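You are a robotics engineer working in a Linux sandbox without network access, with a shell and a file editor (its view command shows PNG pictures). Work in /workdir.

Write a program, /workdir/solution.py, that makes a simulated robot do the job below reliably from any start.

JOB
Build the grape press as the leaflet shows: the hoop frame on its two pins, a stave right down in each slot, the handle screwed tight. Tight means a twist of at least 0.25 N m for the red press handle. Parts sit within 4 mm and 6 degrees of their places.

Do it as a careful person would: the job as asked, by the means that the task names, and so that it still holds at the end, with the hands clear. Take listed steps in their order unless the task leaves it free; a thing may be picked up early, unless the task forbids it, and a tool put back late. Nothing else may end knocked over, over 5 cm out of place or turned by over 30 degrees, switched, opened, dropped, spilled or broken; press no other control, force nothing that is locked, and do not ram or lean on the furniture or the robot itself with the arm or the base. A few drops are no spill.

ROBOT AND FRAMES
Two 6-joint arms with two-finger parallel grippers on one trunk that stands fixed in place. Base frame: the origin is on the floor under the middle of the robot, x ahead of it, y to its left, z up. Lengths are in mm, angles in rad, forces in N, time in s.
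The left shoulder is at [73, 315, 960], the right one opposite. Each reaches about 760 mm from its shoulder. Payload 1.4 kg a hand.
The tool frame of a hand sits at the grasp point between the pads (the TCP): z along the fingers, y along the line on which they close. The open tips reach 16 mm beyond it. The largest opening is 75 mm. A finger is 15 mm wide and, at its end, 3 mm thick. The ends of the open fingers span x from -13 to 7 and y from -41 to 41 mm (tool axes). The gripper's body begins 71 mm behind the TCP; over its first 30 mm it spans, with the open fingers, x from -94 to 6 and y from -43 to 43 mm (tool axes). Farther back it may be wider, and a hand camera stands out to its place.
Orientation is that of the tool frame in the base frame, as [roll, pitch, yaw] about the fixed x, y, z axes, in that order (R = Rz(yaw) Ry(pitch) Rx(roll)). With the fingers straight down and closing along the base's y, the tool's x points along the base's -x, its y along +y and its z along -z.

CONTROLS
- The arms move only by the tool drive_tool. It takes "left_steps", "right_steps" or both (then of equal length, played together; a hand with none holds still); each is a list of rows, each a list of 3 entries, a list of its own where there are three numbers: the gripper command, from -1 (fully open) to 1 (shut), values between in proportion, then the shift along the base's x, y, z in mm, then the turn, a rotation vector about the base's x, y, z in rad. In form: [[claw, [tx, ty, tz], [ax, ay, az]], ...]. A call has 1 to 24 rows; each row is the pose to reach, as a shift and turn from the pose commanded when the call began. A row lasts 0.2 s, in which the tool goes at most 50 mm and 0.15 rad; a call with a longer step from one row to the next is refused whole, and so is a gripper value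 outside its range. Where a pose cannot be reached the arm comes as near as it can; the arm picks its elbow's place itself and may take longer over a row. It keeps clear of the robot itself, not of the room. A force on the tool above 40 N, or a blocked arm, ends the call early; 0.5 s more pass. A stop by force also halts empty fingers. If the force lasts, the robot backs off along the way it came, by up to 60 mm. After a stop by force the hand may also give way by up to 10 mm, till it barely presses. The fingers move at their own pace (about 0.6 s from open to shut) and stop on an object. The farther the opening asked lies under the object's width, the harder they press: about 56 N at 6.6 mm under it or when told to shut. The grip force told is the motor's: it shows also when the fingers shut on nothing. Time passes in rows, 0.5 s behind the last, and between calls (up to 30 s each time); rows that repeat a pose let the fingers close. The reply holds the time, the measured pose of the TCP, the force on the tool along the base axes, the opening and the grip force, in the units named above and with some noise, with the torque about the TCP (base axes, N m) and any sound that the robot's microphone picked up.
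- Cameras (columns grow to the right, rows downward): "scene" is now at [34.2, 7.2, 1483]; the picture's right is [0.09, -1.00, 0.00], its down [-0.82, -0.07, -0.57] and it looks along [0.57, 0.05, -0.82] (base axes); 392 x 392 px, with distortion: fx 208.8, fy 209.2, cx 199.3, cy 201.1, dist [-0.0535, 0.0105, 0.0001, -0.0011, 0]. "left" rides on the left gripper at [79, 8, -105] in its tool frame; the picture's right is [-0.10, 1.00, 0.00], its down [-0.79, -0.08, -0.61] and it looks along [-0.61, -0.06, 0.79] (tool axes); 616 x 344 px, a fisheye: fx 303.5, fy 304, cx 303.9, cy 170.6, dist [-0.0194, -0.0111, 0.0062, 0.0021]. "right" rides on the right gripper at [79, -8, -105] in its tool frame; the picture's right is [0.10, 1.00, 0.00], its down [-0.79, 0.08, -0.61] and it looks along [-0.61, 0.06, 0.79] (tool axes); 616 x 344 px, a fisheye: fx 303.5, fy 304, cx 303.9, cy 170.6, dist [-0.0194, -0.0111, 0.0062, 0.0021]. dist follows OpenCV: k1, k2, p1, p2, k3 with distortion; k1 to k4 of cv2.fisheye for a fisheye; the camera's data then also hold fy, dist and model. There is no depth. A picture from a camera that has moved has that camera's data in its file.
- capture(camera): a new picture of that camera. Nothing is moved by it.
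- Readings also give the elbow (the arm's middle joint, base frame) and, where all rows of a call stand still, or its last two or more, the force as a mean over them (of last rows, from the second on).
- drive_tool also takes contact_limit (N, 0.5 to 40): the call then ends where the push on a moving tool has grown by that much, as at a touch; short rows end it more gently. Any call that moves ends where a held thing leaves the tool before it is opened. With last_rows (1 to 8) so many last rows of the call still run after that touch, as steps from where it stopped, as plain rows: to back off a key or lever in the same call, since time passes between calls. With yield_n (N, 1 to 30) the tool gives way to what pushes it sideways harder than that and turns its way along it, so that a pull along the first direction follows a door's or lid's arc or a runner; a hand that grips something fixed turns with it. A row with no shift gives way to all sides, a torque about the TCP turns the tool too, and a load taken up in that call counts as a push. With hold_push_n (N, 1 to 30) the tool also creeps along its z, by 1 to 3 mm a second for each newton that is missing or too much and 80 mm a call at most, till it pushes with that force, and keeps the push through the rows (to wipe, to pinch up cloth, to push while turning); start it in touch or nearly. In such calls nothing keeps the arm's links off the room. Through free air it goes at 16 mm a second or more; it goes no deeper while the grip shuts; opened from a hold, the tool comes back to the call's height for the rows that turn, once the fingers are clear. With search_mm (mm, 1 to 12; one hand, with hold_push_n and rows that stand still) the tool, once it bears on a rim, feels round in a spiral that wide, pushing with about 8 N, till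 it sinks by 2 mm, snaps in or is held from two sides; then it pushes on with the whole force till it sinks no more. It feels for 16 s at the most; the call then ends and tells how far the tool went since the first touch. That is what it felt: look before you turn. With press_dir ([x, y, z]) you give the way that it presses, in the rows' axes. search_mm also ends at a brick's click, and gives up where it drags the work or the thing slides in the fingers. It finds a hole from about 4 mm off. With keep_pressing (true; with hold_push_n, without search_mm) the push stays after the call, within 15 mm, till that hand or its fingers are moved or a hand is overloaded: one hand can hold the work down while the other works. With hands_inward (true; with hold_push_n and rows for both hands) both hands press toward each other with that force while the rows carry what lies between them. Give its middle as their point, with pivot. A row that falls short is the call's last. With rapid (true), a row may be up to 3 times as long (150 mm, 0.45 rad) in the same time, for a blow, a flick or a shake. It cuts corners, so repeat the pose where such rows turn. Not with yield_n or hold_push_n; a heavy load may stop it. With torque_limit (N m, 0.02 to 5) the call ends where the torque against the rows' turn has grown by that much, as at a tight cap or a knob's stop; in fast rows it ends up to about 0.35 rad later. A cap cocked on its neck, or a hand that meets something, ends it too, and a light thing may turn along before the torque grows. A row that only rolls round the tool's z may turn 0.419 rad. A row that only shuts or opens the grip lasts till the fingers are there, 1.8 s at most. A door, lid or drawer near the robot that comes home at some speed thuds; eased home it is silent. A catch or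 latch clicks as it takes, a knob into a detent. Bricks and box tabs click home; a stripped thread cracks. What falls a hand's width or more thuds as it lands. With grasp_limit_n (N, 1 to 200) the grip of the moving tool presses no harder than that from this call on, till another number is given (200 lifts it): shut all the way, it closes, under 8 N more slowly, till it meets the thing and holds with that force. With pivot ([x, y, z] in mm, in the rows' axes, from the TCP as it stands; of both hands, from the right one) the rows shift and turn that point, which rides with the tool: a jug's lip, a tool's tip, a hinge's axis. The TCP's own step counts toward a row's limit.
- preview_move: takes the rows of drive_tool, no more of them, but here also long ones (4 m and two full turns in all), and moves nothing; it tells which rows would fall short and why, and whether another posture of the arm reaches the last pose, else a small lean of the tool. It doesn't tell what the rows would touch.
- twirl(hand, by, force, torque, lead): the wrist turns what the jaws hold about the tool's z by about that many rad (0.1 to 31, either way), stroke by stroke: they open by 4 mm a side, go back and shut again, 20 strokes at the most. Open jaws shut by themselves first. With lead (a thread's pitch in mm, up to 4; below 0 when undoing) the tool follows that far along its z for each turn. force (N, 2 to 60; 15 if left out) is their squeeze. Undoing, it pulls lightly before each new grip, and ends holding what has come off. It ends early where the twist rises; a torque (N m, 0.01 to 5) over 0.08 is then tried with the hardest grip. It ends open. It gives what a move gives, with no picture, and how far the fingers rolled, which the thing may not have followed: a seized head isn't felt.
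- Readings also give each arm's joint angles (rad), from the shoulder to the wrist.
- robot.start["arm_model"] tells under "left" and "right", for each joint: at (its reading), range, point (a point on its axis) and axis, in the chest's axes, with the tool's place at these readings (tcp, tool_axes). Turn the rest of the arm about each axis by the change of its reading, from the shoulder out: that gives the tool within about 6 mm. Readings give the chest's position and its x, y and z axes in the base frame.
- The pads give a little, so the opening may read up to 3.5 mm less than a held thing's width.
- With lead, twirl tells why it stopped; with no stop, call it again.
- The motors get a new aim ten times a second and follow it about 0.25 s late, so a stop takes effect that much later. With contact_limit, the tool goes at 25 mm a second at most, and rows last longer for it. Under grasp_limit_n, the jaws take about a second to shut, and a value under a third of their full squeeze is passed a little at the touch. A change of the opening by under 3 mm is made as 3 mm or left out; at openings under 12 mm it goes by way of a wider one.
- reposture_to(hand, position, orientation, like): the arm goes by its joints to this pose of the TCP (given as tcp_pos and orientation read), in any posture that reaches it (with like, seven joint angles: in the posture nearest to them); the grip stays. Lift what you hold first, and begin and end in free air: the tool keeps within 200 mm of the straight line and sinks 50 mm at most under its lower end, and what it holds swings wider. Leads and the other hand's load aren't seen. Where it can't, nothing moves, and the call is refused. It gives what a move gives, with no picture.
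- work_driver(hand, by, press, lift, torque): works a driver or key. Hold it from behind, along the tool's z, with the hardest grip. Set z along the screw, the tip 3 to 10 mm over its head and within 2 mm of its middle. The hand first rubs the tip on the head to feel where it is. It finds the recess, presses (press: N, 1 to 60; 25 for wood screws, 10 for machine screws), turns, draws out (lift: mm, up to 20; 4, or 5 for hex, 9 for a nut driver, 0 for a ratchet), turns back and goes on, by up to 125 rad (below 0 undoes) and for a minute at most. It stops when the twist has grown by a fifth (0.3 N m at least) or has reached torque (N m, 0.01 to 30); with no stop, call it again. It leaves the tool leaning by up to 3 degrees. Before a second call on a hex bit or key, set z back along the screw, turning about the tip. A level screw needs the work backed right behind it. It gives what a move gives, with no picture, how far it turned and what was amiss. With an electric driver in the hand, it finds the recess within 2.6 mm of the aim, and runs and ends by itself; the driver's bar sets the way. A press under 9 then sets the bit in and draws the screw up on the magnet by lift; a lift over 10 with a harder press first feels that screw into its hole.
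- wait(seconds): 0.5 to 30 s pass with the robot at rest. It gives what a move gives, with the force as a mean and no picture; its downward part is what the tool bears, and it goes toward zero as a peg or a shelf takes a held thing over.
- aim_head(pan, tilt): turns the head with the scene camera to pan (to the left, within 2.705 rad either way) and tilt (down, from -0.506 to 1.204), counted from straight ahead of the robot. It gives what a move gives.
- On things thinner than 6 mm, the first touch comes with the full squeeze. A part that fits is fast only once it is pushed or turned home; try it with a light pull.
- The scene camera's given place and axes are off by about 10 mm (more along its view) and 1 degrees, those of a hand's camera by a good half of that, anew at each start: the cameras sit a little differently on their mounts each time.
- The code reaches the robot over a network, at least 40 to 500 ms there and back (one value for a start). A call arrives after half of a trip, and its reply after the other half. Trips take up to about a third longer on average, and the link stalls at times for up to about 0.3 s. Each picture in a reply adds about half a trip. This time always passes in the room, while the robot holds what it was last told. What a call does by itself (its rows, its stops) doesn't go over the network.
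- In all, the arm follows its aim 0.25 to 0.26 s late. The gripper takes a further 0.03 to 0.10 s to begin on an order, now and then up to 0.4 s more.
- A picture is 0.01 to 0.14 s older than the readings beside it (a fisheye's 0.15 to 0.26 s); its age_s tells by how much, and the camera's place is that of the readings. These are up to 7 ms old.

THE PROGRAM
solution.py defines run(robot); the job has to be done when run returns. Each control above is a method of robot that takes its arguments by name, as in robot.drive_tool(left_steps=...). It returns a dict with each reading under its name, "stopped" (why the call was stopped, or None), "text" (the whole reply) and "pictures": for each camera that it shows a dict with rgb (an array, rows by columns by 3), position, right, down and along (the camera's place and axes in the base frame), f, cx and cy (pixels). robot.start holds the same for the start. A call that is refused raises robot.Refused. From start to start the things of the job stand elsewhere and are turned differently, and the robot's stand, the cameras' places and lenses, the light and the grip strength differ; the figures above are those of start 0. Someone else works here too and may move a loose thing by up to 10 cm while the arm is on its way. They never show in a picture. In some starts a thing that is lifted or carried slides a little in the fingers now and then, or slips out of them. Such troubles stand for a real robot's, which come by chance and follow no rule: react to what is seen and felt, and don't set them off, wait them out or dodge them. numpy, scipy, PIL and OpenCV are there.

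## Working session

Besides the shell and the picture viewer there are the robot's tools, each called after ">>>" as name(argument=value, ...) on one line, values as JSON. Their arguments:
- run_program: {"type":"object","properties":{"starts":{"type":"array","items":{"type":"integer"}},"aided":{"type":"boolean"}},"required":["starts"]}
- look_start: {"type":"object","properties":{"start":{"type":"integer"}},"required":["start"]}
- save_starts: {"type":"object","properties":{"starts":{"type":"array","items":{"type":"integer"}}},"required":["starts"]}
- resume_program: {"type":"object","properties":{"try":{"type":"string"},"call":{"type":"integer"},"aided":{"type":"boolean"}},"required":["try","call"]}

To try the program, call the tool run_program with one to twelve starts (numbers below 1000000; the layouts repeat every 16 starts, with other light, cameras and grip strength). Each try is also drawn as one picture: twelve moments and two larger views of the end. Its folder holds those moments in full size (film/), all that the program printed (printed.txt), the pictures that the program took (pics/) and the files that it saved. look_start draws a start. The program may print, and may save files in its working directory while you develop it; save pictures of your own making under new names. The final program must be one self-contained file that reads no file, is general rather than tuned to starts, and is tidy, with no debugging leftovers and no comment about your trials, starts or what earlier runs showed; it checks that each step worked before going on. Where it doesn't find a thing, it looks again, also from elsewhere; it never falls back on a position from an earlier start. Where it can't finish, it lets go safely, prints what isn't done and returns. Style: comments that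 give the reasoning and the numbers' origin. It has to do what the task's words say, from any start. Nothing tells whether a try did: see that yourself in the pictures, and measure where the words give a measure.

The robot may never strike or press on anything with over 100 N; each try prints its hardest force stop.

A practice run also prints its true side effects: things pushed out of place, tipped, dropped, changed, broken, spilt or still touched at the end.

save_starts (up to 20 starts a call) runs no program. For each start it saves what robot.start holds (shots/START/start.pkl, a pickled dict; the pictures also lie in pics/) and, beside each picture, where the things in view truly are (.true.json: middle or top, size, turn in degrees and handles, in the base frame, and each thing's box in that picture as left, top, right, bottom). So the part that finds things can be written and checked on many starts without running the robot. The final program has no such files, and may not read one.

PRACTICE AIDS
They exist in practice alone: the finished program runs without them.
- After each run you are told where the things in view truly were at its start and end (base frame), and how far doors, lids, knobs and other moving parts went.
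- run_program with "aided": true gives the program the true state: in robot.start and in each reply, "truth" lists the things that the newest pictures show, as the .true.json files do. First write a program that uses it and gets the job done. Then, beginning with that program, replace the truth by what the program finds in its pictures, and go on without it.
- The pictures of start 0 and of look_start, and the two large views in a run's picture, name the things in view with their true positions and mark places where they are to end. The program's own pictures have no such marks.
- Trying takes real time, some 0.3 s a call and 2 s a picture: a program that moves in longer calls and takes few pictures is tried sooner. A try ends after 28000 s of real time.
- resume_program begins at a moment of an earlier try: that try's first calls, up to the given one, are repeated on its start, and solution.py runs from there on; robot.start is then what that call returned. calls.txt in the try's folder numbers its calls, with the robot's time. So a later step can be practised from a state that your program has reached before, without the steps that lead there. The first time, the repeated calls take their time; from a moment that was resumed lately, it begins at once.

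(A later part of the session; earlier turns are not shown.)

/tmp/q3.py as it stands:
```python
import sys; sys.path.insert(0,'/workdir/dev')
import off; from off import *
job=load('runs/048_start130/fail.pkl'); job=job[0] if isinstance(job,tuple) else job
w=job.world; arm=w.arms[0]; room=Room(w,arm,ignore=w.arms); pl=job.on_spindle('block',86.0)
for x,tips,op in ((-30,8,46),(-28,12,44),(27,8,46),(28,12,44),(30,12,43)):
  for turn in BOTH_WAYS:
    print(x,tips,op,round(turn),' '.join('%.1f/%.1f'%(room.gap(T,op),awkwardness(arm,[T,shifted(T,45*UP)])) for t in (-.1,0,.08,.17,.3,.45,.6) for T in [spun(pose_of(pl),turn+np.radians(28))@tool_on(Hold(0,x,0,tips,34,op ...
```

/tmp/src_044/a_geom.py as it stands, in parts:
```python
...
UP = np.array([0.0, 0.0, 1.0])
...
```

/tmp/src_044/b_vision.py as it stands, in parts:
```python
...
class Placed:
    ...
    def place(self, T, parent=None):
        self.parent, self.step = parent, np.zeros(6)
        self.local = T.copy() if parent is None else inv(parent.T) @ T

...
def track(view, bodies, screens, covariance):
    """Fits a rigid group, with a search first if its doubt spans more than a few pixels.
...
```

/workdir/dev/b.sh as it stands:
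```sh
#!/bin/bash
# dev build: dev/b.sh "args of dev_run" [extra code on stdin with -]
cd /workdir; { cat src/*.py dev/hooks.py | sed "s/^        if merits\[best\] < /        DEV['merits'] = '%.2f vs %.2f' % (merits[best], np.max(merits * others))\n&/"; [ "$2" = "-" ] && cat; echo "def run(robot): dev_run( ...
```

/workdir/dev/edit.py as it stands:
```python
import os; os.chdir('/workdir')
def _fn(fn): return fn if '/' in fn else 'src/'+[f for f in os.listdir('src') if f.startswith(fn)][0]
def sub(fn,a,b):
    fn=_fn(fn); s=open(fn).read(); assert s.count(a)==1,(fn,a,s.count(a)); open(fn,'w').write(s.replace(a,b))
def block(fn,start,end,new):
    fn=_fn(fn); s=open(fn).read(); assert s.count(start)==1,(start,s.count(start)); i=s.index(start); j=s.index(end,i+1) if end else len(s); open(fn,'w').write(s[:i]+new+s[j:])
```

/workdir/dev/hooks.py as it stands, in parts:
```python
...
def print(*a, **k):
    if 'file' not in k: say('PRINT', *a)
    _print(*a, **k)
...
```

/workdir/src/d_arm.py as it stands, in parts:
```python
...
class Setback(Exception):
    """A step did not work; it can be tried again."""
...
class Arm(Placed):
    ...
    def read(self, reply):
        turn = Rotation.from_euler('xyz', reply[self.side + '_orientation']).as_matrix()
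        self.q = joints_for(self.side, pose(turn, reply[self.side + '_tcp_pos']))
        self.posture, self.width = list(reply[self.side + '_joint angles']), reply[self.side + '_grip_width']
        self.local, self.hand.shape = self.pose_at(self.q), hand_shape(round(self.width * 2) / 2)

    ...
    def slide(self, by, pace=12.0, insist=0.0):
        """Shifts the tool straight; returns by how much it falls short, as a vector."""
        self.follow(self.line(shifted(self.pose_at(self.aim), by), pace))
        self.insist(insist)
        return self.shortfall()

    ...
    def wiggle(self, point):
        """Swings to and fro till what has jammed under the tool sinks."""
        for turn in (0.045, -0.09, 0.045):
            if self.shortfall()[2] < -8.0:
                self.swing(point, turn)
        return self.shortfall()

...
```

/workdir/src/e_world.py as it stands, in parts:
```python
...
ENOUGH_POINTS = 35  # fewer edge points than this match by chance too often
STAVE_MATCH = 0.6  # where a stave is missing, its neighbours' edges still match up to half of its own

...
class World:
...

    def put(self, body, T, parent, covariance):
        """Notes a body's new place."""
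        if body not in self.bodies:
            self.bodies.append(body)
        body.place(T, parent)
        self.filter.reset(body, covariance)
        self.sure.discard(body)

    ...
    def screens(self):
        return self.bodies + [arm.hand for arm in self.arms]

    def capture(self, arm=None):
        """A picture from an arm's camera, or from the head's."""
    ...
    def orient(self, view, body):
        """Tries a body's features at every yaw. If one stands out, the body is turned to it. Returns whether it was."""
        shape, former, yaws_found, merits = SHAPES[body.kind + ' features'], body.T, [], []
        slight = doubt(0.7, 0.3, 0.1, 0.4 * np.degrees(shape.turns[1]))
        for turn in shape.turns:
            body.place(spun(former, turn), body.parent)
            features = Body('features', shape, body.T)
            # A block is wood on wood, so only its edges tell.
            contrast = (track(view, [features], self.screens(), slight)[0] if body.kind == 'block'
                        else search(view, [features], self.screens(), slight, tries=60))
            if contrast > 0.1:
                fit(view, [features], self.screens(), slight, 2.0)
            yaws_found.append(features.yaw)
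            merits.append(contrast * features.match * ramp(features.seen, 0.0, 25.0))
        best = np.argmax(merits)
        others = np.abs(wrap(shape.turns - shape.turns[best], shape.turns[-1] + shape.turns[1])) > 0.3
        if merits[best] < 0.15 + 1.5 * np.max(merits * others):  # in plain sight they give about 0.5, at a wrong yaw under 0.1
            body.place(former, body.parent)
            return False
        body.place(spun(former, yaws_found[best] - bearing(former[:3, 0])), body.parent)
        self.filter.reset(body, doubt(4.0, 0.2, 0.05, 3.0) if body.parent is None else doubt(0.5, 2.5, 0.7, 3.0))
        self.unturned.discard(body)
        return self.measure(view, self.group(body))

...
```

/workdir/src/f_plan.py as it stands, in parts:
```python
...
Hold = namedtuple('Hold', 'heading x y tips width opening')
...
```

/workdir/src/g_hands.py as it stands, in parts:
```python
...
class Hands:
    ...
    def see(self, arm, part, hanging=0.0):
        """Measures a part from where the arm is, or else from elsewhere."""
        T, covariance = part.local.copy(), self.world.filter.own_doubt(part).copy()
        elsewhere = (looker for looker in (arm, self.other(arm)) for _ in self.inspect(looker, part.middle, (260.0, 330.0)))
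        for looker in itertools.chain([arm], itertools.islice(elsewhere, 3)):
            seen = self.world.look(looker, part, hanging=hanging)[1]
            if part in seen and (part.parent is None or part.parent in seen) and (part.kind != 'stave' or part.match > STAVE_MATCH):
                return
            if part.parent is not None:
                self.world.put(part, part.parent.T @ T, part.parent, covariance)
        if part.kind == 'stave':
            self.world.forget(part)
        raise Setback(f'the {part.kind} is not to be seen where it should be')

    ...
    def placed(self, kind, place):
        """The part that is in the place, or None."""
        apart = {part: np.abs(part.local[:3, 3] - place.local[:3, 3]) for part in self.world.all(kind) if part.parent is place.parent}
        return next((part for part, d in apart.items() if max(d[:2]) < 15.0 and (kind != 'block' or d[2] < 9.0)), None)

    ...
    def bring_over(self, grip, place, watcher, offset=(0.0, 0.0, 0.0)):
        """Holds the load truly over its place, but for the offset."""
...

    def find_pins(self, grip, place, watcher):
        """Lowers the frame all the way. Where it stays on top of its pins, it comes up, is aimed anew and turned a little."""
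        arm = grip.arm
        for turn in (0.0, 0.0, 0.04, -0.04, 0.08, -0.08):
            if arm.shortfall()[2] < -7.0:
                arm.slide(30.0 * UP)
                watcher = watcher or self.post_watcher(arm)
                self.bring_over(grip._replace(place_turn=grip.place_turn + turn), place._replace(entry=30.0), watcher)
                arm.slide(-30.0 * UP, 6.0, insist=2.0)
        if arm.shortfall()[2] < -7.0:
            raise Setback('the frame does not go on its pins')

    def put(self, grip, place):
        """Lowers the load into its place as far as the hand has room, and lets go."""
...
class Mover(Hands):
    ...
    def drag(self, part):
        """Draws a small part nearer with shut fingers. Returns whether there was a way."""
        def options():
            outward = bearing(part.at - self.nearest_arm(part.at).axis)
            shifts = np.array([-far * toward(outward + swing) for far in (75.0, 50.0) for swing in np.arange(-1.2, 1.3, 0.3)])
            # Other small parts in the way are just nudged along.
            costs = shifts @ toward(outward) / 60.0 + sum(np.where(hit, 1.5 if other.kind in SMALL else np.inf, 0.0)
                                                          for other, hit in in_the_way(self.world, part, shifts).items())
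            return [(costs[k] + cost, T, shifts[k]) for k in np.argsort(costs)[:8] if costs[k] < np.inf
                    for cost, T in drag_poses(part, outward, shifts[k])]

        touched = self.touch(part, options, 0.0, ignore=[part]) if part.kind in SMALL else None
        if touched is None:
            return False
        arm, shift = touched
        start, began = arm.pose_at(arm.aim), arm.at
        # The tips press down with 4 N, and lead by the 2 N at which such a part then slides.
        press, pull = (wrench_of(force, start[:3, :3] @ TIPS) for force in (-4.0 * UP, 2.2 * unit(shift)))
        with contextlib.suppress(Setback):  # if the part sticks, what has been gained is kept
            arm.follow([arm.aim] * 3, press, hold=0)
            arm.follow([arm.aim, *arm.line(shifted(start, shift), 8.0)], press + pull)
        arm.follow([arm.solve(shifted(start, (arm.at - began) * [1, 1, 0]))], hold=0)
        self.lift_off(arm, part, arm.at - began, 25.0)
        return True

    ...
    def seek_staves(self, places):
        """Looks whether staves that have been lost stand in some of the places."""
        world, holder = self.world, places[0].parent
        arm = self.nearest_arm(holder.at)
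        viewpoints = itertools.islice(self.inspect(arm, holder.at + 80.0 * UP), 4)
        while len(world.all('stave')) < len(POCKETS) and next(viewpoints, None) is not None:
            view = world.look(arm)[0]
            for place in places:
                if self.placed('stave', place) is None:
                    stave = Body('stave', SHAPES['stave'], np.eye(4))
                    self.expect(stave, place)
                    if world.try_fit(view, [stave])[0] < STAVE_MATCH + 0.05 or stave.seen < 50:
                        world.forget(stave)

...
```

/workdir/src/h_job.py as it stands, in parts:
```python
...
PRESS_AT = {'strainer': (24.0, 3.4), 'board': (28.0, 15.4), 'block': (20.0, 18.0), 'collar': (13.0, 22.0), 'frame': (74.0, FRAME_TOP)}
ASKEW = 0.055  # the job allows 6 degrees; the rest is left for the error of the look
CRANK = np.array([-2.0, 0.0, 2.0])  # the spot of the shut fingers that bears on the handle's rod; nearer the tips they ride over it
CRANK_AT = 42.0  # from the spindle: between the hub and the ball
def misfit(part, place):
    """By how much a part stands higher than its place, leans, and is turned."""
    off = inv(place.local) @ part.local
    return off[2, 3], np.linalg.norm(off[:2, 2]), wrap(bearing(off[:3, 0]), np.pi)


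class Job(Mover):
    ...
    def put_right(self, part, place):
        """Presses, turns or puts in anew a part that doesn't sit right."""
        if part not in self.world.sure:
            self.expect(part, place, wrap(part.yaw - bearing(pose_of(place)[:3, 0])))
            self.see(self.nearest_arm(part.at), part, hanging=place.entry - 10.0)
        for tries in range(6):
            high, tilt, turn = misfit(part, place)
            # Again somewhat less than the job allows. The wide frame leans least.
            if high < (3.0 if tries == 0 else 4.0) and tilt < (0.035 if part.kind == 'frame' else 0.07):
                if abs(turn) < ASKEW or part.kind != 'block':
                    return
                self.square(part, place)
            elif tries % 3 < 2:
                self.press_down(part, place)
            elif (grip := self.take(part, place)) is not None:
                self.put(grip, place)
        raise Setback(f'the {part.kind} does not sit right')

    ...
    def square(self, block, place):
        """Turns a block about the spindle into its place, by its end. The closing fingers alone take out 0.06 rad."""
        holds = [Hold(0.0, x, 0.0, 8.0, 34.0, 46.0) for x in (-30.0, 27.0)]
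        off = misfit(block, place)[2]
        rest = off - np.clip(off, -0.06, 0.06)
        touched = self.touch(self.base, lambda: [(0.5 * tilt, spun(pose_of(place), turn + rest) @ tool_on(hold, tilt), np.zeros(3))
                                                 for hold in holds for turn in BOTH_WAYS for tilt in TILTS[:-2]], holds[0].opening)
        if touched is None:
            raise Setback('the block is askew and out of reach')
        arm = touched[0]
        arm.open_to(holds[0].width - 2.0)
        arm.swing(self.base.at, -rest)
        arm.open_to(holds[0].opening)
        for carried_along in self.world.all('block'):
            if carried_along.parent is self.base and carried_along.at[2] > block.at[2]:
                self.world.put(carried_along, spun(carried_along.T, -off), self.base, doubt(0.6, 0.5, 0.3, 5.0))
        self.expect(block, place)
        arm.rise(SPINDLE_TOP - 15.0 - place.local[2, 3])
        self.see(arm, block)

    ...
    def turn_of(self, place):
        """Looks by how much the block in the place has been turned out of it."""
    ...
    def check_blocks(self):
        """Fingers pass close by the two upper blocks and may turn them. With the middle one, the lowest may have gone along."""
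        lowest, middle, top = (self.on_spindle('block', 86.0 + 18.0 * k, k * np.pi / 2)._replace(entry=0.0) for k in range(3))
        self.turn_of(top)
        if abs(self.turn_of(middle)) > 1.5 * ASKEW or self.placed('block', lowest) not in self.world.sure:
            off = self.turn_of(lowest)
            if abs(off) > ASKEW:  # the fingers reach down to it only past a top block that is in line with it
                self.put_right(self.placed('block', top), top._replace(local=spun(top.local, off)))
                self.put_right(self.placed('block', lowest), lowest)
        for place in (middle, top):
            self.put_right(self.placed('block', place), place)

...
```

```bash
cd /workdir && sed -i 's/for x,tips,op in .*/for x,tips,op in ((-30,10,44),(-33,10,44),(-35,11,44),(-37,11,44)):/; s/for turn in BOTH_WAYS/for turn in (0,)/; s/(-.1,0,.08,.17,.3,.45,.6)/TILTS[2:8]/; s/room.gap(T,op)/min(room.gap(shifted(T,l*UP),op) for l in (0,20,45))/' /tmp/q3.py; python /tmp/q3.py; for d in runs/045_* runs/041_* runs/037_*; do awk '/===== 8 /,/===== 9 /' $d/log.txt | grep -o "bloc:[^(]*" | sed 's/bloc://;s/.*>>//' | tr '\n' ' '; echo -n "- "; awk '/===== 21 /,/===== 22 /' $d/log.txt | grep -o "bloc:[^(]*" | sed 's/bloc://;s/.*>>//'| tr '\n' ' '; echo -n "| "; done | sed 's/0\.00\/0 //g; s/0\././g' | cut -c1-2600
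```

```text
-30 10 44 0 -0.5/0.0 0.5/0.0 1.5/0.0 2.4/0.1 2.1/0.1 1.2/0.1
-33 10 44 0 0.4/0.0 2.6/0.0 2.3/0.0 1.4/0.1 0.7/0.1 0.2/0.1
-35 11 44 0 1.9/0.0 3.3/0.0 2.0/0.0 0.5/0.1 -0.9/0.1 -1.6/0.1
-37 11 44 0 3.8/0.0 3.1/0.0 2.0/0.0 0.5/0.1 -1.0/0.1 -2.5/0.1
.86/74 .91/143 - .78/18 .77/43 .88/145 | .13/111 .29/92 .18/101 .23/78 .26/92 .19/100 .36/78 .23/93 .21/102 .31/78 .20/93 .16/101 .33/80 .19/93 .19/100 .35/78 .26/92 .23/102 .24/79 - | .85/89 .90/144 - .77/86 .85/140 | .80/91 .89/151 - .94/18 .78/83 .89/152 | .78/76 .76/152 - .88/16 .86/51 .80/147 | .80/95 .77/150 - .70/69 .86/147 | .77/90 .87/136 - .91/43 .88/126 | .83/78 .77/151 - .75/20 .72/46 .88/146 | .71/94 .81/146 - .66/59 .87/127 | .98/97 .88/130 - .74/50 .83/133 | .84/63 .82/144 - .83/18 .81/37 .88/147 | .84/62 .83/47 .84/44 .87/136 .90/125 .88/129 .85/130 - .76/34 .69/68 .81/152 | .92/89 .89/145 - .94/16 .78/45 .91/148 | .81/74 .83/144 .91/118 - .89/19 .84/49 .84/152 | .87/89 .90/144 - | .74/97 .91/150 - .71/59 .87/128 | - | .97/30 .78/89 .84/152 - | .83/93 .82/151 - .82/17 .84/50 .86/145 | - | .71/96 .85/151 - .76/29 .76/66 .89/141 | .81/96 .85/146 - .84/25 .82/50 .90/140 | .77/95 .75/142 - .75/24 .74/85 .87/151 | .84/85 .92/144 .93/122 - .52/44 .85/40 .90/145 | .77/94 .87/146 - .89/19 .80/88 .90/152 | .79/97 .87/140 - .72/65 .77/128 | .82/74 .81/152 - .83/18 .81/47 .87/145 | .84/93 .82/148 - .83/18 .83/54 .80/146 | .86/92 .86/145 - | .80/80 .86/149 - .79/19 .66/50 .92/142 | .79/92 .84/141 - | .82/100 .91/141 - .69/88 .85/144 | .76/82 .68/146 - .83/18 .78/55 .87/147 | - | .79/92 .85/151 - .86/22 .78/50 .88/143 | .86/83 .93/137 - .92/24 .86/37 .87/143 | 
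```

```bash
cd /workdir && python - <<'E'
exec(open('/workdir/dev/edit.py').read())
sub('e','''            # A block is wood on wood, so only its edges tell.
            contrast = (track(view, [features], self.screens(), slight)[0] if''','''            # A block is wood on wood, so only its edges tell, and half of them match anyhow.
            contrast = (track(view, [features], self.screens(), slight)[0] ** 3 if''')
sub('e',"STAVE_MATCH = 0.6  # where a stave is missing,","WOOD_MATCH = 0.6  # where a stave or a block is missing,")
sub('g',"(part.kind != 'stave' or part.match > STAVE_MATCH):","(part.match > WOOD_MATCH or part.kind not in ('stave', 'block')):")
sub('g',"STAVE_MATCH + 0.05","WOOD_MATCH + 0.05")
sub('h',"holds = [Hold(0.0, x, 0.0, 8.0, 34.0, 46.0) for x in (-30.0, 27.0)]","holds = [Hold(0.0, x, 0.0, 10.0, 34.0, 45.0) for x in (-30.0, -35.0, -24.0, 29.0)]")
E
dev/b.sh "resume='/workdir/runs/045_start130/ck08.pkl', last=8"
```

```text
(no output)
```

>>> resume_program(try="045_start130", call=222)

```text
start 130: the program ran to its end; ended at 615 s after 78 calls; force stops 0; side effects: none; picture: runs/049_start130/film.png
truly, at the start (base frame, mm): grape press base middle [494.0, 52.0, 830.0], turned -96.0 degrees; steel strainer middle [563.0, -190.0, 751.0], turned -117.0 degrees; round pressing board middle [544.0, -385.0, 755.0], turned 178.0 degrees; pressing block middle [306.0, 70.0, 749.0], turned -83.0 degrees; pressing block middle [443.0, -150.0, 749.0], turned -101.0 degrees; pressing block middle [308.0, -155.0, 749.0], turned -89.0 degrees; brass thrust collar middle [406.0, -384.0, 751.0], turned -57.0 degrees; slotted hoop frame middle [544.0, 310.0, 782.0], turned -98.0 degrees; oak stave middle [340.0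, 461.0, 802.0], turned -92.0 degrees; oak stave middle [338.0, 419.0, 802.0], turned -92.0 degrees; oak stave middle [337.0, 377.0, 802.0], turned -92.0 degrees; oak stave middle [335.0, 335.0, 802.0], turned -92.0 degrees; oak stave middle [334.0, 293.0, 802.0], turned -92.0 degrees; oak stave middle [332.0, 251.0, 802.0], turned -92.0 degrees; oak stave middle [392.0, 459.0, 802.0], turned -92.0 degrees; oak stave middle [390.0, 417.0, 802.0], turned -92.0 degrees
truly, at the end (base frame, mm): grape press base middle [434.0, 41.0, 830.0], turned -96.0 degrees; steel strainer middle [444.0, 39.0, 785.0], turned -94.0 degrees; round pressing board middle [446.0, 39.0, 811.0], turned -109.0 degrees; pressing block middle [446.0, 39.0, 871.0], turned -96.0 degrees; pressing block middle [446.0, 39.0, 835.0], turned -95.0 degrees; pressing block middle [444.0, 40.0, 853.0], turned -6.0 degrees; brass thrust collar middle [406.0, -384.0, 751.0], turned -57.0 degrees; slotted hoop frame middle [445.0, 41.0, 816.0], turned -96.0 degrees; oak stave middle [335.0, 335.0, 802.0], turned -92.0 degrees; oak stave middle [334.0, 293.0, 802.0], turned -92.0 degrees; oak stave middle [332.0, 251.0, 802.0], turned -92.0 degrees; oak stave middle [389.0, 375.0, 802.0], turned -92.0 degrees; oak stave middle [387.0, 333.0, 802.0], turned -92.0 degrees; oak stave middle [386.0, 291.0, 802.0], turned -92.0 degrees; oak stave middle [384.0, 249.0, 802.0], turned -92.0 degrees; red press handle middle [387.0, -253.0, 753.0], turned -13.0 degrees
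blocks in line: the block is not to be seen where it should be
```

```bash
cd /workdir && grep "orient\|touch\|grip\|PRINT" runs/049_start130/log.txt | cut -c1-100 | head -40; dev/b.sh "resume='/workdir/runs/045_start131/ck07.pkl', last=8"
```

```text
 478.9 c233   orient block True -5 -> 86 0.40 vs 0.16 0.4s
 494.1 c239 PRINT blocks in line: the block is not to be seen where it should be
 526.1 c255   orient block False -4 -> -4 0.17 vs 0.08 0.3s
 531.5 c257   orient block True -4 -> 26 0.36 vs 0.06 0.5s
 546.6 c265   orient block False -97 -> -97 0.25 vs 0.15 0.4s
 552.1 c267   orient block True -97 -> -67 0.64 vs 0.05 0.4s
 552.1 c267 touch ('left', array([438.8,  70.1, 889.4]), 'tilt 18', array([0., 0., 0.]))
 564.5 c272   grip 32.0 -> 33.5 at [438.4  71.1 891. ]
 570.2 c274   grip 45.0 -> 45.5 at [427.4  66.8 891.2]
 571.9 c276 touch ('left', array([423.7,  78.3, 853.5]), 'tilt 25', array([0., 0., 0.]))
 582.9 c282   grip 32.0 -> 33.4 at [422.8  82.5 852.3]
 588.8 c284   grip 45.0 -> 45.4 at [440.6  83.2 853.3]
 596.8 c289 touch ('left', array([398. ,  44.4, 871.5]), 'tilt 18', array([0., 0., 0.]))
 609.0 c295   grip 32.0 -> 33.7 at [395.5  46.3 869.1]
 611.5 c297   grip 45.0 -> 44.7 at [397.2  46.5 869.9]
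```

>>> resume_program(try="045_start131", call=229)

```text
start 131: the program ran to its end; ended at 1493 s after 484 calls; force stops 0; side effects: none; picture: runs/050_start131/film.png
truly, at the start (base frame, mm): grape press base middle [573.0, 50.0, 830.0], turned -92.0 degrees; steel strainer middle [632.0, -168.0, 751.0], turned -90.0 degrees; round pressing board middle [674.0, -317.0, 755.0], turned -89.0 degrees; pressing block middle [736.0, -188.0, 749.0], turned -96.0 degrees; pressing block middle [544.0, -409.0, 749.0], turned -111.0 degrees; pressing block middle [455.0, -247.0, 749.0], turned -3.0 degrees; brass thrust collar middle [522.0, -111.0, 751.0], turned -147.0 degrees; slotted hoop frame middle [664.0, 348.0, 782.0], turned -75.0 degrees; oak stave middle [413.0, 473.0, 802.0], turned -85.0 degrees; oak stave middle [417.0, 431.0, 802.0], turned -85.0 degrees; oak stave middle [420.0, 390.0, 802.0], turned -85.0 degrees; oak stave middle [424.0, 348.0, 802.0], turned -85.0 degrees; oak stave middle [427.0, 306.0, 802.0], turned -85.0 degrees; oak stave middle [431.0, 264.0, 802.0], turned -85.0 degrees; oak stave middle [465.0, 478.0, 802.0], turned -85.0 degrees; oak stave middle [469.0, 436.0, 802.0], turned -85.0 degrees
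truly, at the end (base frame, mm): grape press base middle [488.0, 98.0, 830.0], turned -90.0 degrees; steel strainer middle [498.0, 97.0, 785.0], turned -58.0 degrees; round pressing board middle [500.0, 97.0, 811.0], turned -51.0 degrees; pressing block middle [500.0, 98.0, 871.0], turned -92.0 degrees; pressing block middle [499.0, 98.0, 853.0], turned 177.0 degrees; pressing block middle [500.0, 98.0, 835.0], turned 84.0 degrees; brass thrust collar middle [522.0, -111.0, 751.0], turned -147.0 degrees; slotted hoop frame middle [498.0, 98.0, 816.0], turned 90.0 degrees; oak stave middle [420.0, 390.0, 802.0], turned -85.0 degrees; oak stave middle [424.0, 348.0, 802.0], turned -85.0 degrees; oak stave middle [427.0, 306.0, 802.0], turned -85.0 degrees; oak stave middle [431.0, 264.0, 802.0], turned -85.0 degrees; oak stave middle [475.0, 352.0, 802.0], turned -85.0 degrees; oak stave middle [479.0, 310.0, 802.0], turned -85.0 degrees; oak stave middle [482.0, 268.0, 802.0], turned -85.0 degrees; red press handle middle [446.0, -403.0, 753.0], turned -75.0 degrees
frame: the frame does not go on its pins
frame: the frame does not go on its pins
frame: the frame does not go on its pins
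frame: the frame does not go on its pins
```

```bash
cd /workdir && grep -v "settle" runs/050_start131/log.txt | sed 's/lag \[.*//' | cut -c1-150 | tail -24
```

```text
1437.8 c690   slide [ -0.  -0. -26.] short [ 0.6 -1.3  1.6] F [-0.6, 0.1, -2.0] 
1443.8 c693   slide [  -0.   -0. -131.] short [ 1.7  2.8 -6.5] F [-3.2, -2.2, 2.4] 
1446.4 c695   grip 21.5 -> 21.8 at [481.4  56.3 856.1]
1449.9 c697 look 191 left handl:0.83/138(2.6,0.2) !fram:0.00/0(0.0,0.0)
1464.1 c701 look 192 left hand:0.93/96(0.0,0.0) rack:0.89/184(0.4,0.1) base:0.64/504(1.3,0.1) coll:0.97/89(0.5,0.1) fram:0.81/620(1.1,2.3)
1464.1 c701 MISFIT frame high -1.0 tilt 0.8 turn 2.2 xy [ 0.4 -0.2]
1464.1 c701 ===== 8 blocks in line
1464.1 c701 MISFIT block high 0.1 tilt 0.7 turn -1.6 xy [-0.  -1.1]
1464.1 c702 look 193 left hand:0.91/96(0.0,0.0) rack:0.86/184(0.1,0.0) base:0.73/994(0.1,0.0) coll:0.94/89(0.1,0.0) bloc:0.81>>0.91/143(1.2,2.9)
1464.1 c702 MISFIT block high 0.5 tilt 2.3 turn -3.4 xy [-0.9 -0.6]
1464.1 c702 MISFIT block high -0.1 tilt 0.5 turn 0.2 xy [-0.7 -0.3]
1464.1 c703 look 194 left hand:0.92/96(0.0,0.0) rack:0.89/184(0.1,0.0) base:0.77/1055(0.1,0.0) coll:0.90/89(0.1,0.0) bloc:0.88/84(1.2,1.3)
1464.1 c703 MISFIT block high -0.2 tilt 0.3 turn -1.0 xy [ 0.1 -1.1]
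1464.1 c703 MISFIT block high -0.2 tilt 0.3 turn -1.0 xy [ 0.1 -1.1]
1464.1 c703 MISFIT block high 0.5 tilt 2.3 turn -3.4 xy [-0.9 -0.5]
1464.1 c703 MISFIT block high 0.5 tilt 2.3 turn -3.4 xy [-0.9 -0.5]
1464.1 c703 touch ('left', array([522.1, 141.4, 890.1]), 'tilt 31', array([0., 0., 0.]))
1477.8 c705 look 195 left base:0.60/733(0.9,0.1)
1485.2 c708   slide [ -0.  -0. -45.] short [-0.3 -0.1 -1.8] F [-0.5, -0.3, 0.3] 
1487.2 c709   grip 32.0 -> 33.1 at [521.9 141.8 891.6]
1489.9 c711   grip 45.0 -> 45.2 at [521.6 142.1 891. ]
1491.8 c713 look 196 left base:0.66/643(0.7,0.2) bloc:0.93/121(0.6,0.9)
1491.8 c713 MISFIT block high -0.5 tilt 0.0 turn -0.9 xy [-0.2  0.1]
1491.8 c713 ===== end
```

```bash
cd /workdir; awk '/watcher/{f=1} f' runs/050_start131/log.txt | cut -c1-165 | sed -n '1,36p' | sed 's/lag \[.*//'; grep "MISFIT block" runs/045_start131/log.txt | head -3
```

```text
 635.1 c275   watcher far 393 across 0.95 elev 26
 635.1 c276 look 63 left handl:0.85/139(3.0,0.2) fram:0.75/522(0.1,0.1)
 635.1 c277 look 64 right hand:0.89/100(0.0,0.0) base:0.74/543(2.6,0.3) fram:0.73/761(2.3,0.1)
 639.3 c278   settle left 1 at [ 482.6   55.5 1011.1] miss [ 0.1 -0.4  0.5] [ 1.1 -4.   0.2] 
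 642.5 c280   slide [ -0.  -0. -26.] short [ 1.6 -2.3  3.3] F [-2.6, 1.1, -4.3] 
 648.5 c283   slide [  -0.   -0. -131.] short [ -0.2  -0.7 -10.6] F [-7.7, 4.7, 7.3] 
 650.2 c284   slide [ 0.  0. 30.] short [-0.8 -0.5 -0.1] F [-0.5, 0.4, -4.6] 
 650.2 c285 look 65 left base:0.58/210(1.1,0.1) handl:0.87/119(1.7,0.2) coll:0.96/89(0.2,0.0) fram:0.73/348(0.1,0.0)
 650.2 c286 look 66 right hand:0.86/100(0.0,0.0) base:0.73/148(0.2,0.0) fram:0.70/331(0.7,0.0)
 654.7 c287   settle left 1 at [482.5  55.6 884.7] miss [ 0.1 -0.4  0. ] [ 1.5 -2.3 -5. ] 
 659.4 c290   slide [ -0.  -0. -30.] short [ 0.9 -0.2 -9. ] F [-7.0, 4.2, 6.7] 
 661.1 c291   slide [ 0.  0. 30.] short [-0.4  0.  -0.3] F [-0.3, 0.4, -5.2] 
 661.1 c292 look 67 left base:0.56>>0.64/209(1.3,1.1) handl:0.85/119(2.0,0.1) coll:0.93/89(0.9,0.2) fram:0.74/355(0.0,0.1)
 661.1 c293 look 68 right hand:0.89/100(0.0,0.0) base:0.72/148(0.6,0.1) fram:0.70/330(0.8,0.1)
 665.6 c294   settle left 1 at [484.4  55.1 885. ] miss [-0.5 -0.4 -0.2] [-1.5  2.4 -3.3] 
 670.1 c297   slide [ -0.  -0. -30.] short [ 0.5 -0.1 -9.9] F [-6.4, 2.6, 7.0] 
 671.8 c298   slide [ 0.  0. 30.] short [-0.3 -0.2 -0.2] F [0.7, -0.3, -4.8] 
 671.8 c299 look 69 left base:0.65/209(0.6,0.1) handl:0.81/119(1.0,0.1) coll:0.97/89(0.2,0.1) fram:0.76>>0.83/540(0.7,0.7)
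 671.8 c300 look 70 right hand:0.86/100(0.0,0.0) base:0.77/152(0.2,0.0) fram:0.73/333(0.5,0.0)
 676.3 c301   settle left 1 at [487.3  53.2 887. ] miss [-0.6  0.3 -2.3] [6.9 6.8 2.4] 
 676.3 c302 look 71 left base:0.62>>0.68/202(0.9,0.4) handl:0.82/119(1.6,0.1) coll:0.94/89(0.7,0.3) fram:0.84/541(0.1,0.0)
 676.3 c303 look 72 right hand:0.86/100(0.0,0.0) base:0.86/138(0.2,0.0) fram:0.71/333(0.4,0.0)
 680.7 c304   settle left 1 at [487.1  53.7 885.5] miss [-0.  -0.  -0.7] [ 1.7 -2.4  4. ] 
 685.1 c307   slide [ -0.  -0. -30.] short [ -3.1   1.5 -12.8] F [-4.3, 0.8, 3.7] 
 686.8 c308   slide [ 0.  0. 30.] short [ 0.1 -0.9  1.2] F [0.7, -0.1, -5.1] 
 686.8 c309 look 73 left base:0.61>>0.69/226(1.3,1.2) handl:0.87/119(1.3,0.1) coll:0.97/89(0.7,0.1) fram:0.89/536(0.0,0.0)
 686.8 c310 look 74 right hand:0.88/100(0.0,0.0) base:0.77/146(0.2,0.0) fram:0.69/294(0.6,0.0)
 691.1 c311   settle left 1 at [484.8  54.9 885.6] miss [-0.7  0.6 -0.7] [0.7 5.8 2.2] 
 691.1 c312 look 75 left base:0.66/214(0.4,0.2) handl:0.85/119(0.7,0.1) coll:0.96/89(0.2,0.0) fram:0.84/541(0.0,0.0)
 691.1 c313 look 76 right hand:0.85/100(0.0,0.0) base:0.71/150(0.1,0.0) fram:0.71>>0.77/342(0.8,0.6)
 695.6 c314   settle left 1 at [483.4  55.8 886.3] miss [-0.8  0.9 -1.2] [0.7 3.4 1.2] 
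 700.0 c317   slide [ -0.  -0. -30.] short [-0.2  1.1 -9.3] F [-4.7, 0.9, 4.1] 
 701.7 c318   slide [ 0.  0. 30.] short [-0.6  1.  -1.3] F [-0.7, 0.0, -4.6] 
 701.7 c319 look 77 left base:0.67/211(0.4,0.0) handl:0.83/119(1.0,0.1) coll:0.93/89(0.2,0.0) fram:0.83/545(0.7,0.5)
 701.7 c320 look 78 right hand:0.85/100(0.0,0.0) base:0.72/156(0.1,0.0) fram:0.71/345(0.1,0.0)
 707.0 c321   settle left 1 at [490.4  52.6 885.5] miss [-0.1 -0.6 -0.5] [ 2.2 -1.2 -2.9] 
 295.9 c121 MISFIT block high 0.4 tilt 0.4 turn 2.8 xy [ 0.1 -0. ]
 389.6 c163 MISFIT block high -0.1 tilt 0.4 turn 0.3 xy [-0.7 -0.2]
 527.4 c229 MISFIT block high 0.6 tilt 0.6 turn 1.6 xy [-0.1 -0.9]
```

```bash
cd /workdir && cat > solution.py <<'E'
def run(robot):
    def show(tag, r, cam='scene'):
        c = robot.capture(camera=cam)
        out = []
        for t in c['truth']:
            if any(k in t['name'] for k in ('block', 'base', 'frame', 'strainer')):
                out.append('%s %s y%.0f t%s' % (t['name'].split()[-1], [round(v) for v in t['centre']], t[[k for k in t if 'turn' in k or 'yaw' in k][0]], t.get('tilt')))
        print(tag, r['left_tcp_pos'], r['left_force'], '; '.join(out))
    show('down', robot.start, 'right')
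    for n in (8, 8, 8, 12):
        r = robot.drive_tool(left_steps=[[1, [0, 0, n], [0, 0, 0]]] * 2); show(n, r, 'right')
E
```

```text
(no output)
```

>>> resume_program(try="050_start131", call=290, aided=true)

```text
start 131: the program ran to its end; ended at 667 s after 9 calls; force stops 0; side effects: press hoops is still touched; picture: runs/051_start131/film.png
truly, at the start (base frame, mm): grape press base middle [573.0, 50.0, 830.0], turned -92.0 degrees; steel strainer middle [632.0, -168.0, 751.0], turned -90.0 degrees; round pressing board middle [674.0, -317.0, 755.0], turned -89.0 degrees; pressing block middle [736.0, -188.0, 749.0], turned -96.0 degrees; pressing block middle [544.0, -409.0, 749.0], turned -111.0 degrees; pressing block middle [455.0, -247.0, 749.0], turned -3.0 degrees; brass thrust collar middle [522.0, -111.0, 751.0], turned -147.0 degrees; slotted hoop frame middle [664.0, 348.0, 782.0], turned -75.0 degrees; oak stave middle [413.0, 473.0, 802.0], turned -85.0 degrees; oak stave middle [417.0, 431.0, 802.0], turned -85.0 degrees; oak stave middle [420.0, 390.0, 802.0], turned -85.0 degrees; oak stave middle [424.0, 348.0, 802.0], turned -85.0 degrees; oak stave middle [427.0, 306.0, 802.0], turned -85.0 degrees; oak stave middle [431.0, 264.0, 802.0], turned -85.0 degrees; oak stave middle [465.0, 478.0, 802.0], turned -85.0 degrees; oak stave middle [469.0, 436.0, 802.0], turned -85.0 degrees
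truly, at the end (base frame, mm): grape press base middle [487.0, 98.0, 830.0], turned -90.0 degrees; steel strainer middle [497.0, 97.0, 785.0], turned -58.0 degrees; round pressing board middle [497.0, 98.0, 811.0], turned -47.0 degrees; pressing block middle [497.0, 97.0, 871.0], turned -91.0 degrees; pressing block middle [497.0, 99.0, 853.0], turned -179.0 degrees; pressing block middle [498.0, 99.0, 835.0], turned 88.0 degrees; brass thrust collar middle [522.0, -111.0, 751.0], turned -147.0 degrees; slotted hoop frame middle [495.0, 101.0, 833.0], turned 89.0 degrees; oak stave middle [413.0, 473.0, 802.0], turned -85.0 degrees; oak stave middle [417.0, 431.0, 802.0], turned -85.0 degrees; oak stave middle [420.0, 390.0, 802.0], turned -85.0 degrees; oak stave middle [424.0, 348.0, 802.0], turned -85.0 degrees; oak stave middle [427.0, 306.0, 802.0], turned -85.0 degrees; oak stave middle [431.0, 264.0, 802.0], turned -85.0 degrees; oak stave middle [465.0, 478.0, 802.0], turned -85.0 degrees; oak stave middle [469.0, 436.0, 802.0], turned -85.0 degrees
down [459.8, 35.9, 875.1] [-7.1, 3.6, 6.4] base [487, 98, 830] y-90 t0; strainer [497, 97, 785] y-58 t0; block [497, 97, 871] y-92 t0; block [497, 99, 853] y-179 t0; block [499, 99, 835] y87 t0; frame [498, 98, 827] y90 t1
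8 [458.7, 36.9, 874.2] [0.9, -0.8, -3.4] base [487, 98, 830] y-90 t0; strainer [497, 97, 785] y-58 t0; block [497, 97, 871] y-92 t0; block [497, 99, 853] y-179 t0; block [499, 99, 835] y87 t0; frame [497, 99, 825] y90 t0
8 [459.3, 36.9, 875.3] [1.2, -1.8, -5.1] base [487, 98, 830] y-90 t0; strainer [497, 97, 785] y-58 t0; block [497, 97, 871] y-92 t0; block [497, 99, 853] y-179 t0; block [499, 99, 835] y87 t0; frame [498, 99, 826] y90 t0
8 [459.6, 36.5, 877.0] [1.9, -2.0, -6.1] base [487, 98, 830] y-90 t0; strainer [497, 97, 785] y-58 t0; block [497, 97, 871] y-92 t0; block [497, 99, 853] y-179 t0; block [499, 99, 835] y87 t0; frame [498, 99, 827] y90 t0
12 [456.8, 38.8, 883.5] [0.6, -0.5, -5.7] base [487, 98, 830] y-90 t0; strainer [497, 97, 785] y-58 t0; block [497, 97, 871] y-91 t0; block [497, 99, 853] y-179 t0; block [498, 99, 835] y88 t0; frame [495, 101, 833] y89 t1
```

```bash
cd /workdir && python - <<'E'
import cv2,numpy as np,glob
F=sorted(glob.glob('runs/051_start131/pics/*right.png'))[-5:]
ims=[cv2.resize(cv2.imread(f)[::-1,::-1][90:300,190:430],None,fx=3,fy=3,interpolation=cv2.INTER_CUBIC) for f in (F[0],F[-1])]
cv2.imwrite('dev/m.png',np.hstack(ims))
E
```

```text
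(no output)
```

View /workdir/dev/m.png

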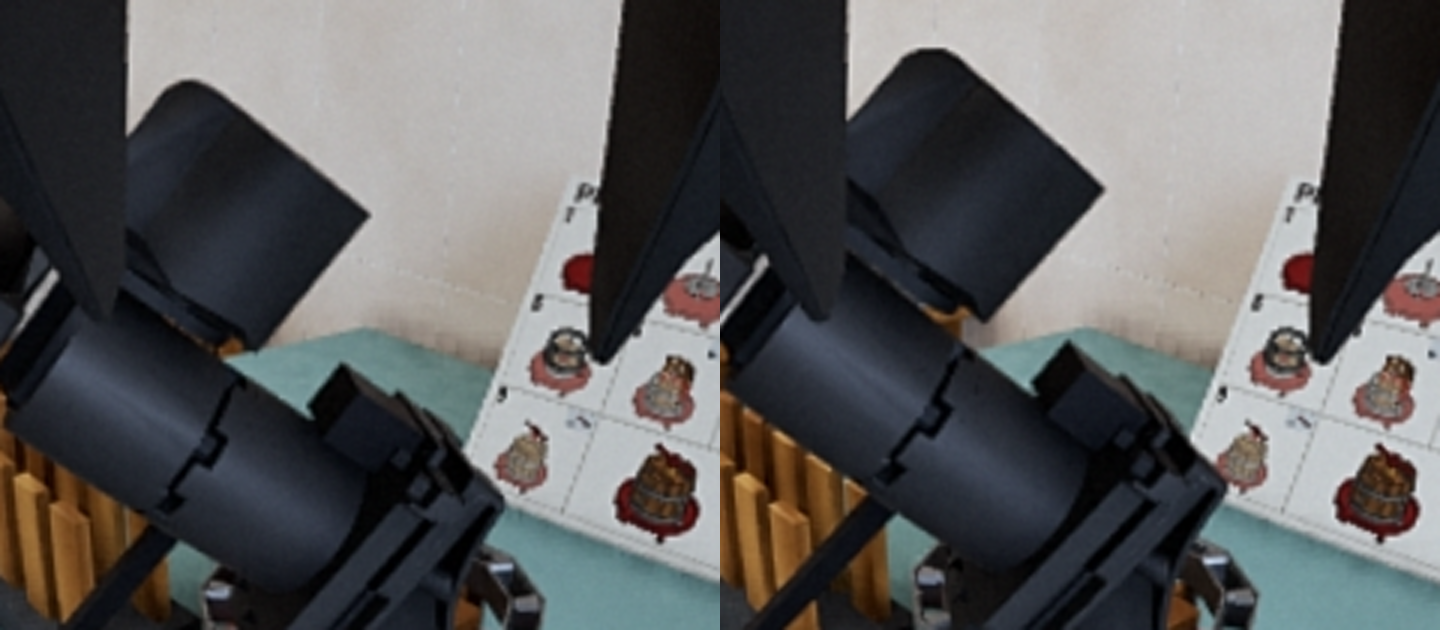

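```bash
cd /workdir; grep -n "def with_lugs" -A9 src/c_parts.py; python - <<'E'
exec(open('/workdir/dev/edit.py').read())
block('g','    def find_pins(','    def put(self','''    def find_pins(self, grip, place, watcher):
        """Gets the frame onto its pins. Held from one side, it may bind on them, and then sinks when it is wiggled or
        let go. Where it stays higher than that, it comes up, is aimed anew and turned a little."""
        arm = grip.arm
        for turn, binding in ((0.0, 9.0), (0.04, 13.0), (-0.04, 13.0), (0.0, 13.0), (0.0, 16.0)):
            if arm.wiggle(place.parent.at)[2] > -binding:
                return
            arm.slide(40.0 * UP)
            self.bring_over(grip._replace(place_turn=grip.place_turn + turn), place._replace(entry=40.0), watcher)
            arm.slide(-40.0 * UP, 6.0, insist=1.0)
        raise Setback('the frame does not go on its pins')

''')
sub('h',"ASKEW = 0.055  # the job allows 6 degrees; the rest is left for the error of the look\n",
 "# The job allows 4 mm and 6 degrees. Parts are put right from the first of these figures on, and refused beyond the second.\nHIGH, ASKEW = (3.0, 4.0), (0.045, 0.08)\n")
sub('h','''            # Again somewhat less than the job allows. The wide frame leans least.
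            if high < (3.0 if tries == 0 else 4.0) and tilt < (0.035 if part.kind == 'frame' else 0.07):
                if abs(turn) < ASKEW or''','''            if high < HIGH[tries > 0] and tilt < (0.035 if part.kind == 'frame' else 0.07):  # the wide frame leans least
                if abs(turn) < ASKEW[tries > 0] or''')
sub('h','''        if touched is None:
            raise Setback('the block is askew and out of reach')
''','''        if touched is None:
            return
''')
sub('h','''        if abs(self.turn_of(middle)) > 1.5 * ASKEW or self.placed('block', lowest) not in self.world.sure:
            off = self.turn_of(lowest)
            if abs(off) > ASKEW:''','''        apart = misfit(self.placed('block', lowest), lowest)[2] - misfit(self.placed('block', middle), middle)[2]
        if abs(self.turn_of(middle) + apart) > ASKEW[1] or self.placed('block', lowest) not in self.world.sure:
            off = self.turn_of(lowest)
            if abs(off) > ASKEW[1]:''')
E
dev/b.sh "resume='/workdir/runs/045_start131/ck07.pkl', last=8"
```

```text
80:def with_lugs(shape):
81-    for side in (-1, 1):
82-        shape.cone(11.1, 0.0, 11.1, 5.0, (side * PIN_AT, 0.0))
83-        shape.circle(4.3, 5.0, (side * PIN_AT, 0.0))
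84-    return shape
85-
86-
87-def disc_shape(stuff, thickness, hub, height, hole):
88-    shape = Shape(stuff, (1.0, thickness - 1.0))
89-    shape.cone(56.0, 0.0, 56.0, thickness, rims=(thickness > 5.0, True))
```

>>> resume_program(try="045_start131", call=229)

```text
start 131: the program ran to its end; ended at 680 s after 65 calls; force stops 0; side effects: none; picture: runs/052_start131/film.png
truly, at the start (base frame, mm): grape press base middle [573.0, 50.0, 830.0], turned -92.0 degrees; steel strainer middle [632.0, -168.0, 751.0], turned -90.0 degrees; round pressing board middle [674.0, -317.0, 755.0], turned -89.0 degrees; pressing block middle [736.0, -188.0, 749.0], turned -96.0 degrees; pressing block middle [544.0, -409.0, 749.0], turned -111.0 degrees; pressing block middle [455.0, -247.0, 749.0], turned -3.0 degrees; brass thrust collar middle [522.0, -111.0, 751.0], turned -147.0 degrees; slotted hoop frame middle [664.0, 348.0, 782.0], turned -75.0 degrees; oak stave middle [413.0, 473.0, 802.0], turned -85.0 degrees; oak stave middle [417.0, 431.0, 802.0], turned -85.0 degrees; oak stave middle [420.0, 390.0, 802.0], turned -85.0 degrees; oak stave middle [424.0, 348.0, 802.0], turned -85.0 degrees; oak stave middle [427.0, 306.0, 802.0], turned -85.0 degrees; oak stave middle [431.0, 264.0, 802.0], turned -85.0 degrees; oak stave middle [465.0, 478.0, 802.0], turned -85.0 degrees; oak stave middle [469.0, 436.0, 802.0], turned -85.0 degrees
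truly, at the end (base frame, mm): grape press base middle [487.0, 98.0, 830.0], turned -90.0 degrees; steel strainer middle [497.0, 97.0, 785.0], turned -58.0 degrees; round pressing board middle [497.0, 97.0, 811.0], turned -47.0 degrees; pressing block middle [498.0, 99.0, 871.0], turned -90.0 degrees; pressing block middle [497.0, 99.0, 853.0], turned -179.0 degrees; pressing block middle [498.0, 99.0, 835.0], turned 87.0 degrees; brass thrust collar middle [522.0, -111.0, 751.0], turned -147.0 degrees; slotted hoop frame middle [498.0, 97.0, 816.0], turned 90.0 degrees; oak stave middle [417.0, 431.0, 802.0], turned -85.0 degrees; oak stave middle [420.0, 390.0, 802.0], turned -85.0 degrees; oak stave middle [424.0, 348.0, 802.0], turned -85.0 degrees; oak stave middle [427.0, 306.0, 802.0], turned -85.0 degrees; oak stave middle [431.0, 264.0, 802.0], turned -85.0 degrees; oak stave middle [465.0, 478.0, 802.0], turned -85.0 degrees; oak stave middle [469.0, 436.0, 802.0], turned -85.0 degrees; oak stave middle [472.0, 394.0, 802.0], turned -85.0 degrees
```

```bash
cd /workdir && awk '/watcher/{f=1} f' runs/052_start131/log.txt | grep -v "MISFIT block" | cut -c1-165 | sed -n '1,26p' | sed 's/lag \[.*//'
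```

```text
 635.5 c274   watcher far 393 across 0.95 elev 26
 635.5 c275 look 63 left handl:0.87/138(3.8,0.3) fram:0.79/451(0.1,0.1)
 635.5 c276 look 64 right hand:0.91/100(0.0,0.0) base:0.75/534(2.5,0.3) fram:0.71/732(2.7,0.1)
 639.7 c277   settle left 1 at [ 481.5   55.7 1013.5] miss [0.  0.1 0.1] [ 0.1 -2.4 -0.3] 
 641.8 c278   slide [ -0.  -0. -26.] short [-0.9 -1.3 -1.8] F [0.0, -0.3, -3.1] 
 647.9 c281   slide [  -0.   -0. -131.] short [ -0.5  -0.2 -10.4] F [-8.8, 5.3, 8.4] 
 652.7 c284   WIGGLE 3 [ 0.1  1.5 -1. ]
 655.5 c286   grip 21.5 -> 21.4 at [479.8  54.4 855.9]
 659.0 c288 look 65 left handl:0.86/138(1.4,0.1) !fram:0.00/0(0.0,0.0)
 673.3 c291   settle left 1 at [470.3 132.8 942.2] miss [ 0.3 -0.2 -1.2] [-1.  -0.9  2.7] 
 673.3 c292 look 66 left hand:0.93/96(0.0,0.0) rack:0.89/209(1.0,0.1) base:0.66/509(0.4,0.2) coll:0.93/90(0.2,0.0) fram:0.72/686(0.8,0.6)
 673.3 c292 MISFIT frame high 0.1 tilt 0.5 turn -0.2 xy [ 0.6 -0.3]
 673.3 c292 ===== 8 blocks in line
 673.3 c293 look 67 left hand:0.93/96(0.0,0.0) rack:0.88/208(0.1,0.0) base:0.72/1049(0.1,0.0) coll:0.96/90(0.0,0.0) bloc:0.90/143(0.8,1.3)
 673.3 c294 look 68 left hand:0.91/96(0.0,0.0) rack:0.88/208(0.1,0.0) base:0.73/1109(0.0,0.0) coll:0.97/90(0.0,0.0) bloc:0.91/86(0.7,0.2)
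 673.3 c294 ===== end
```

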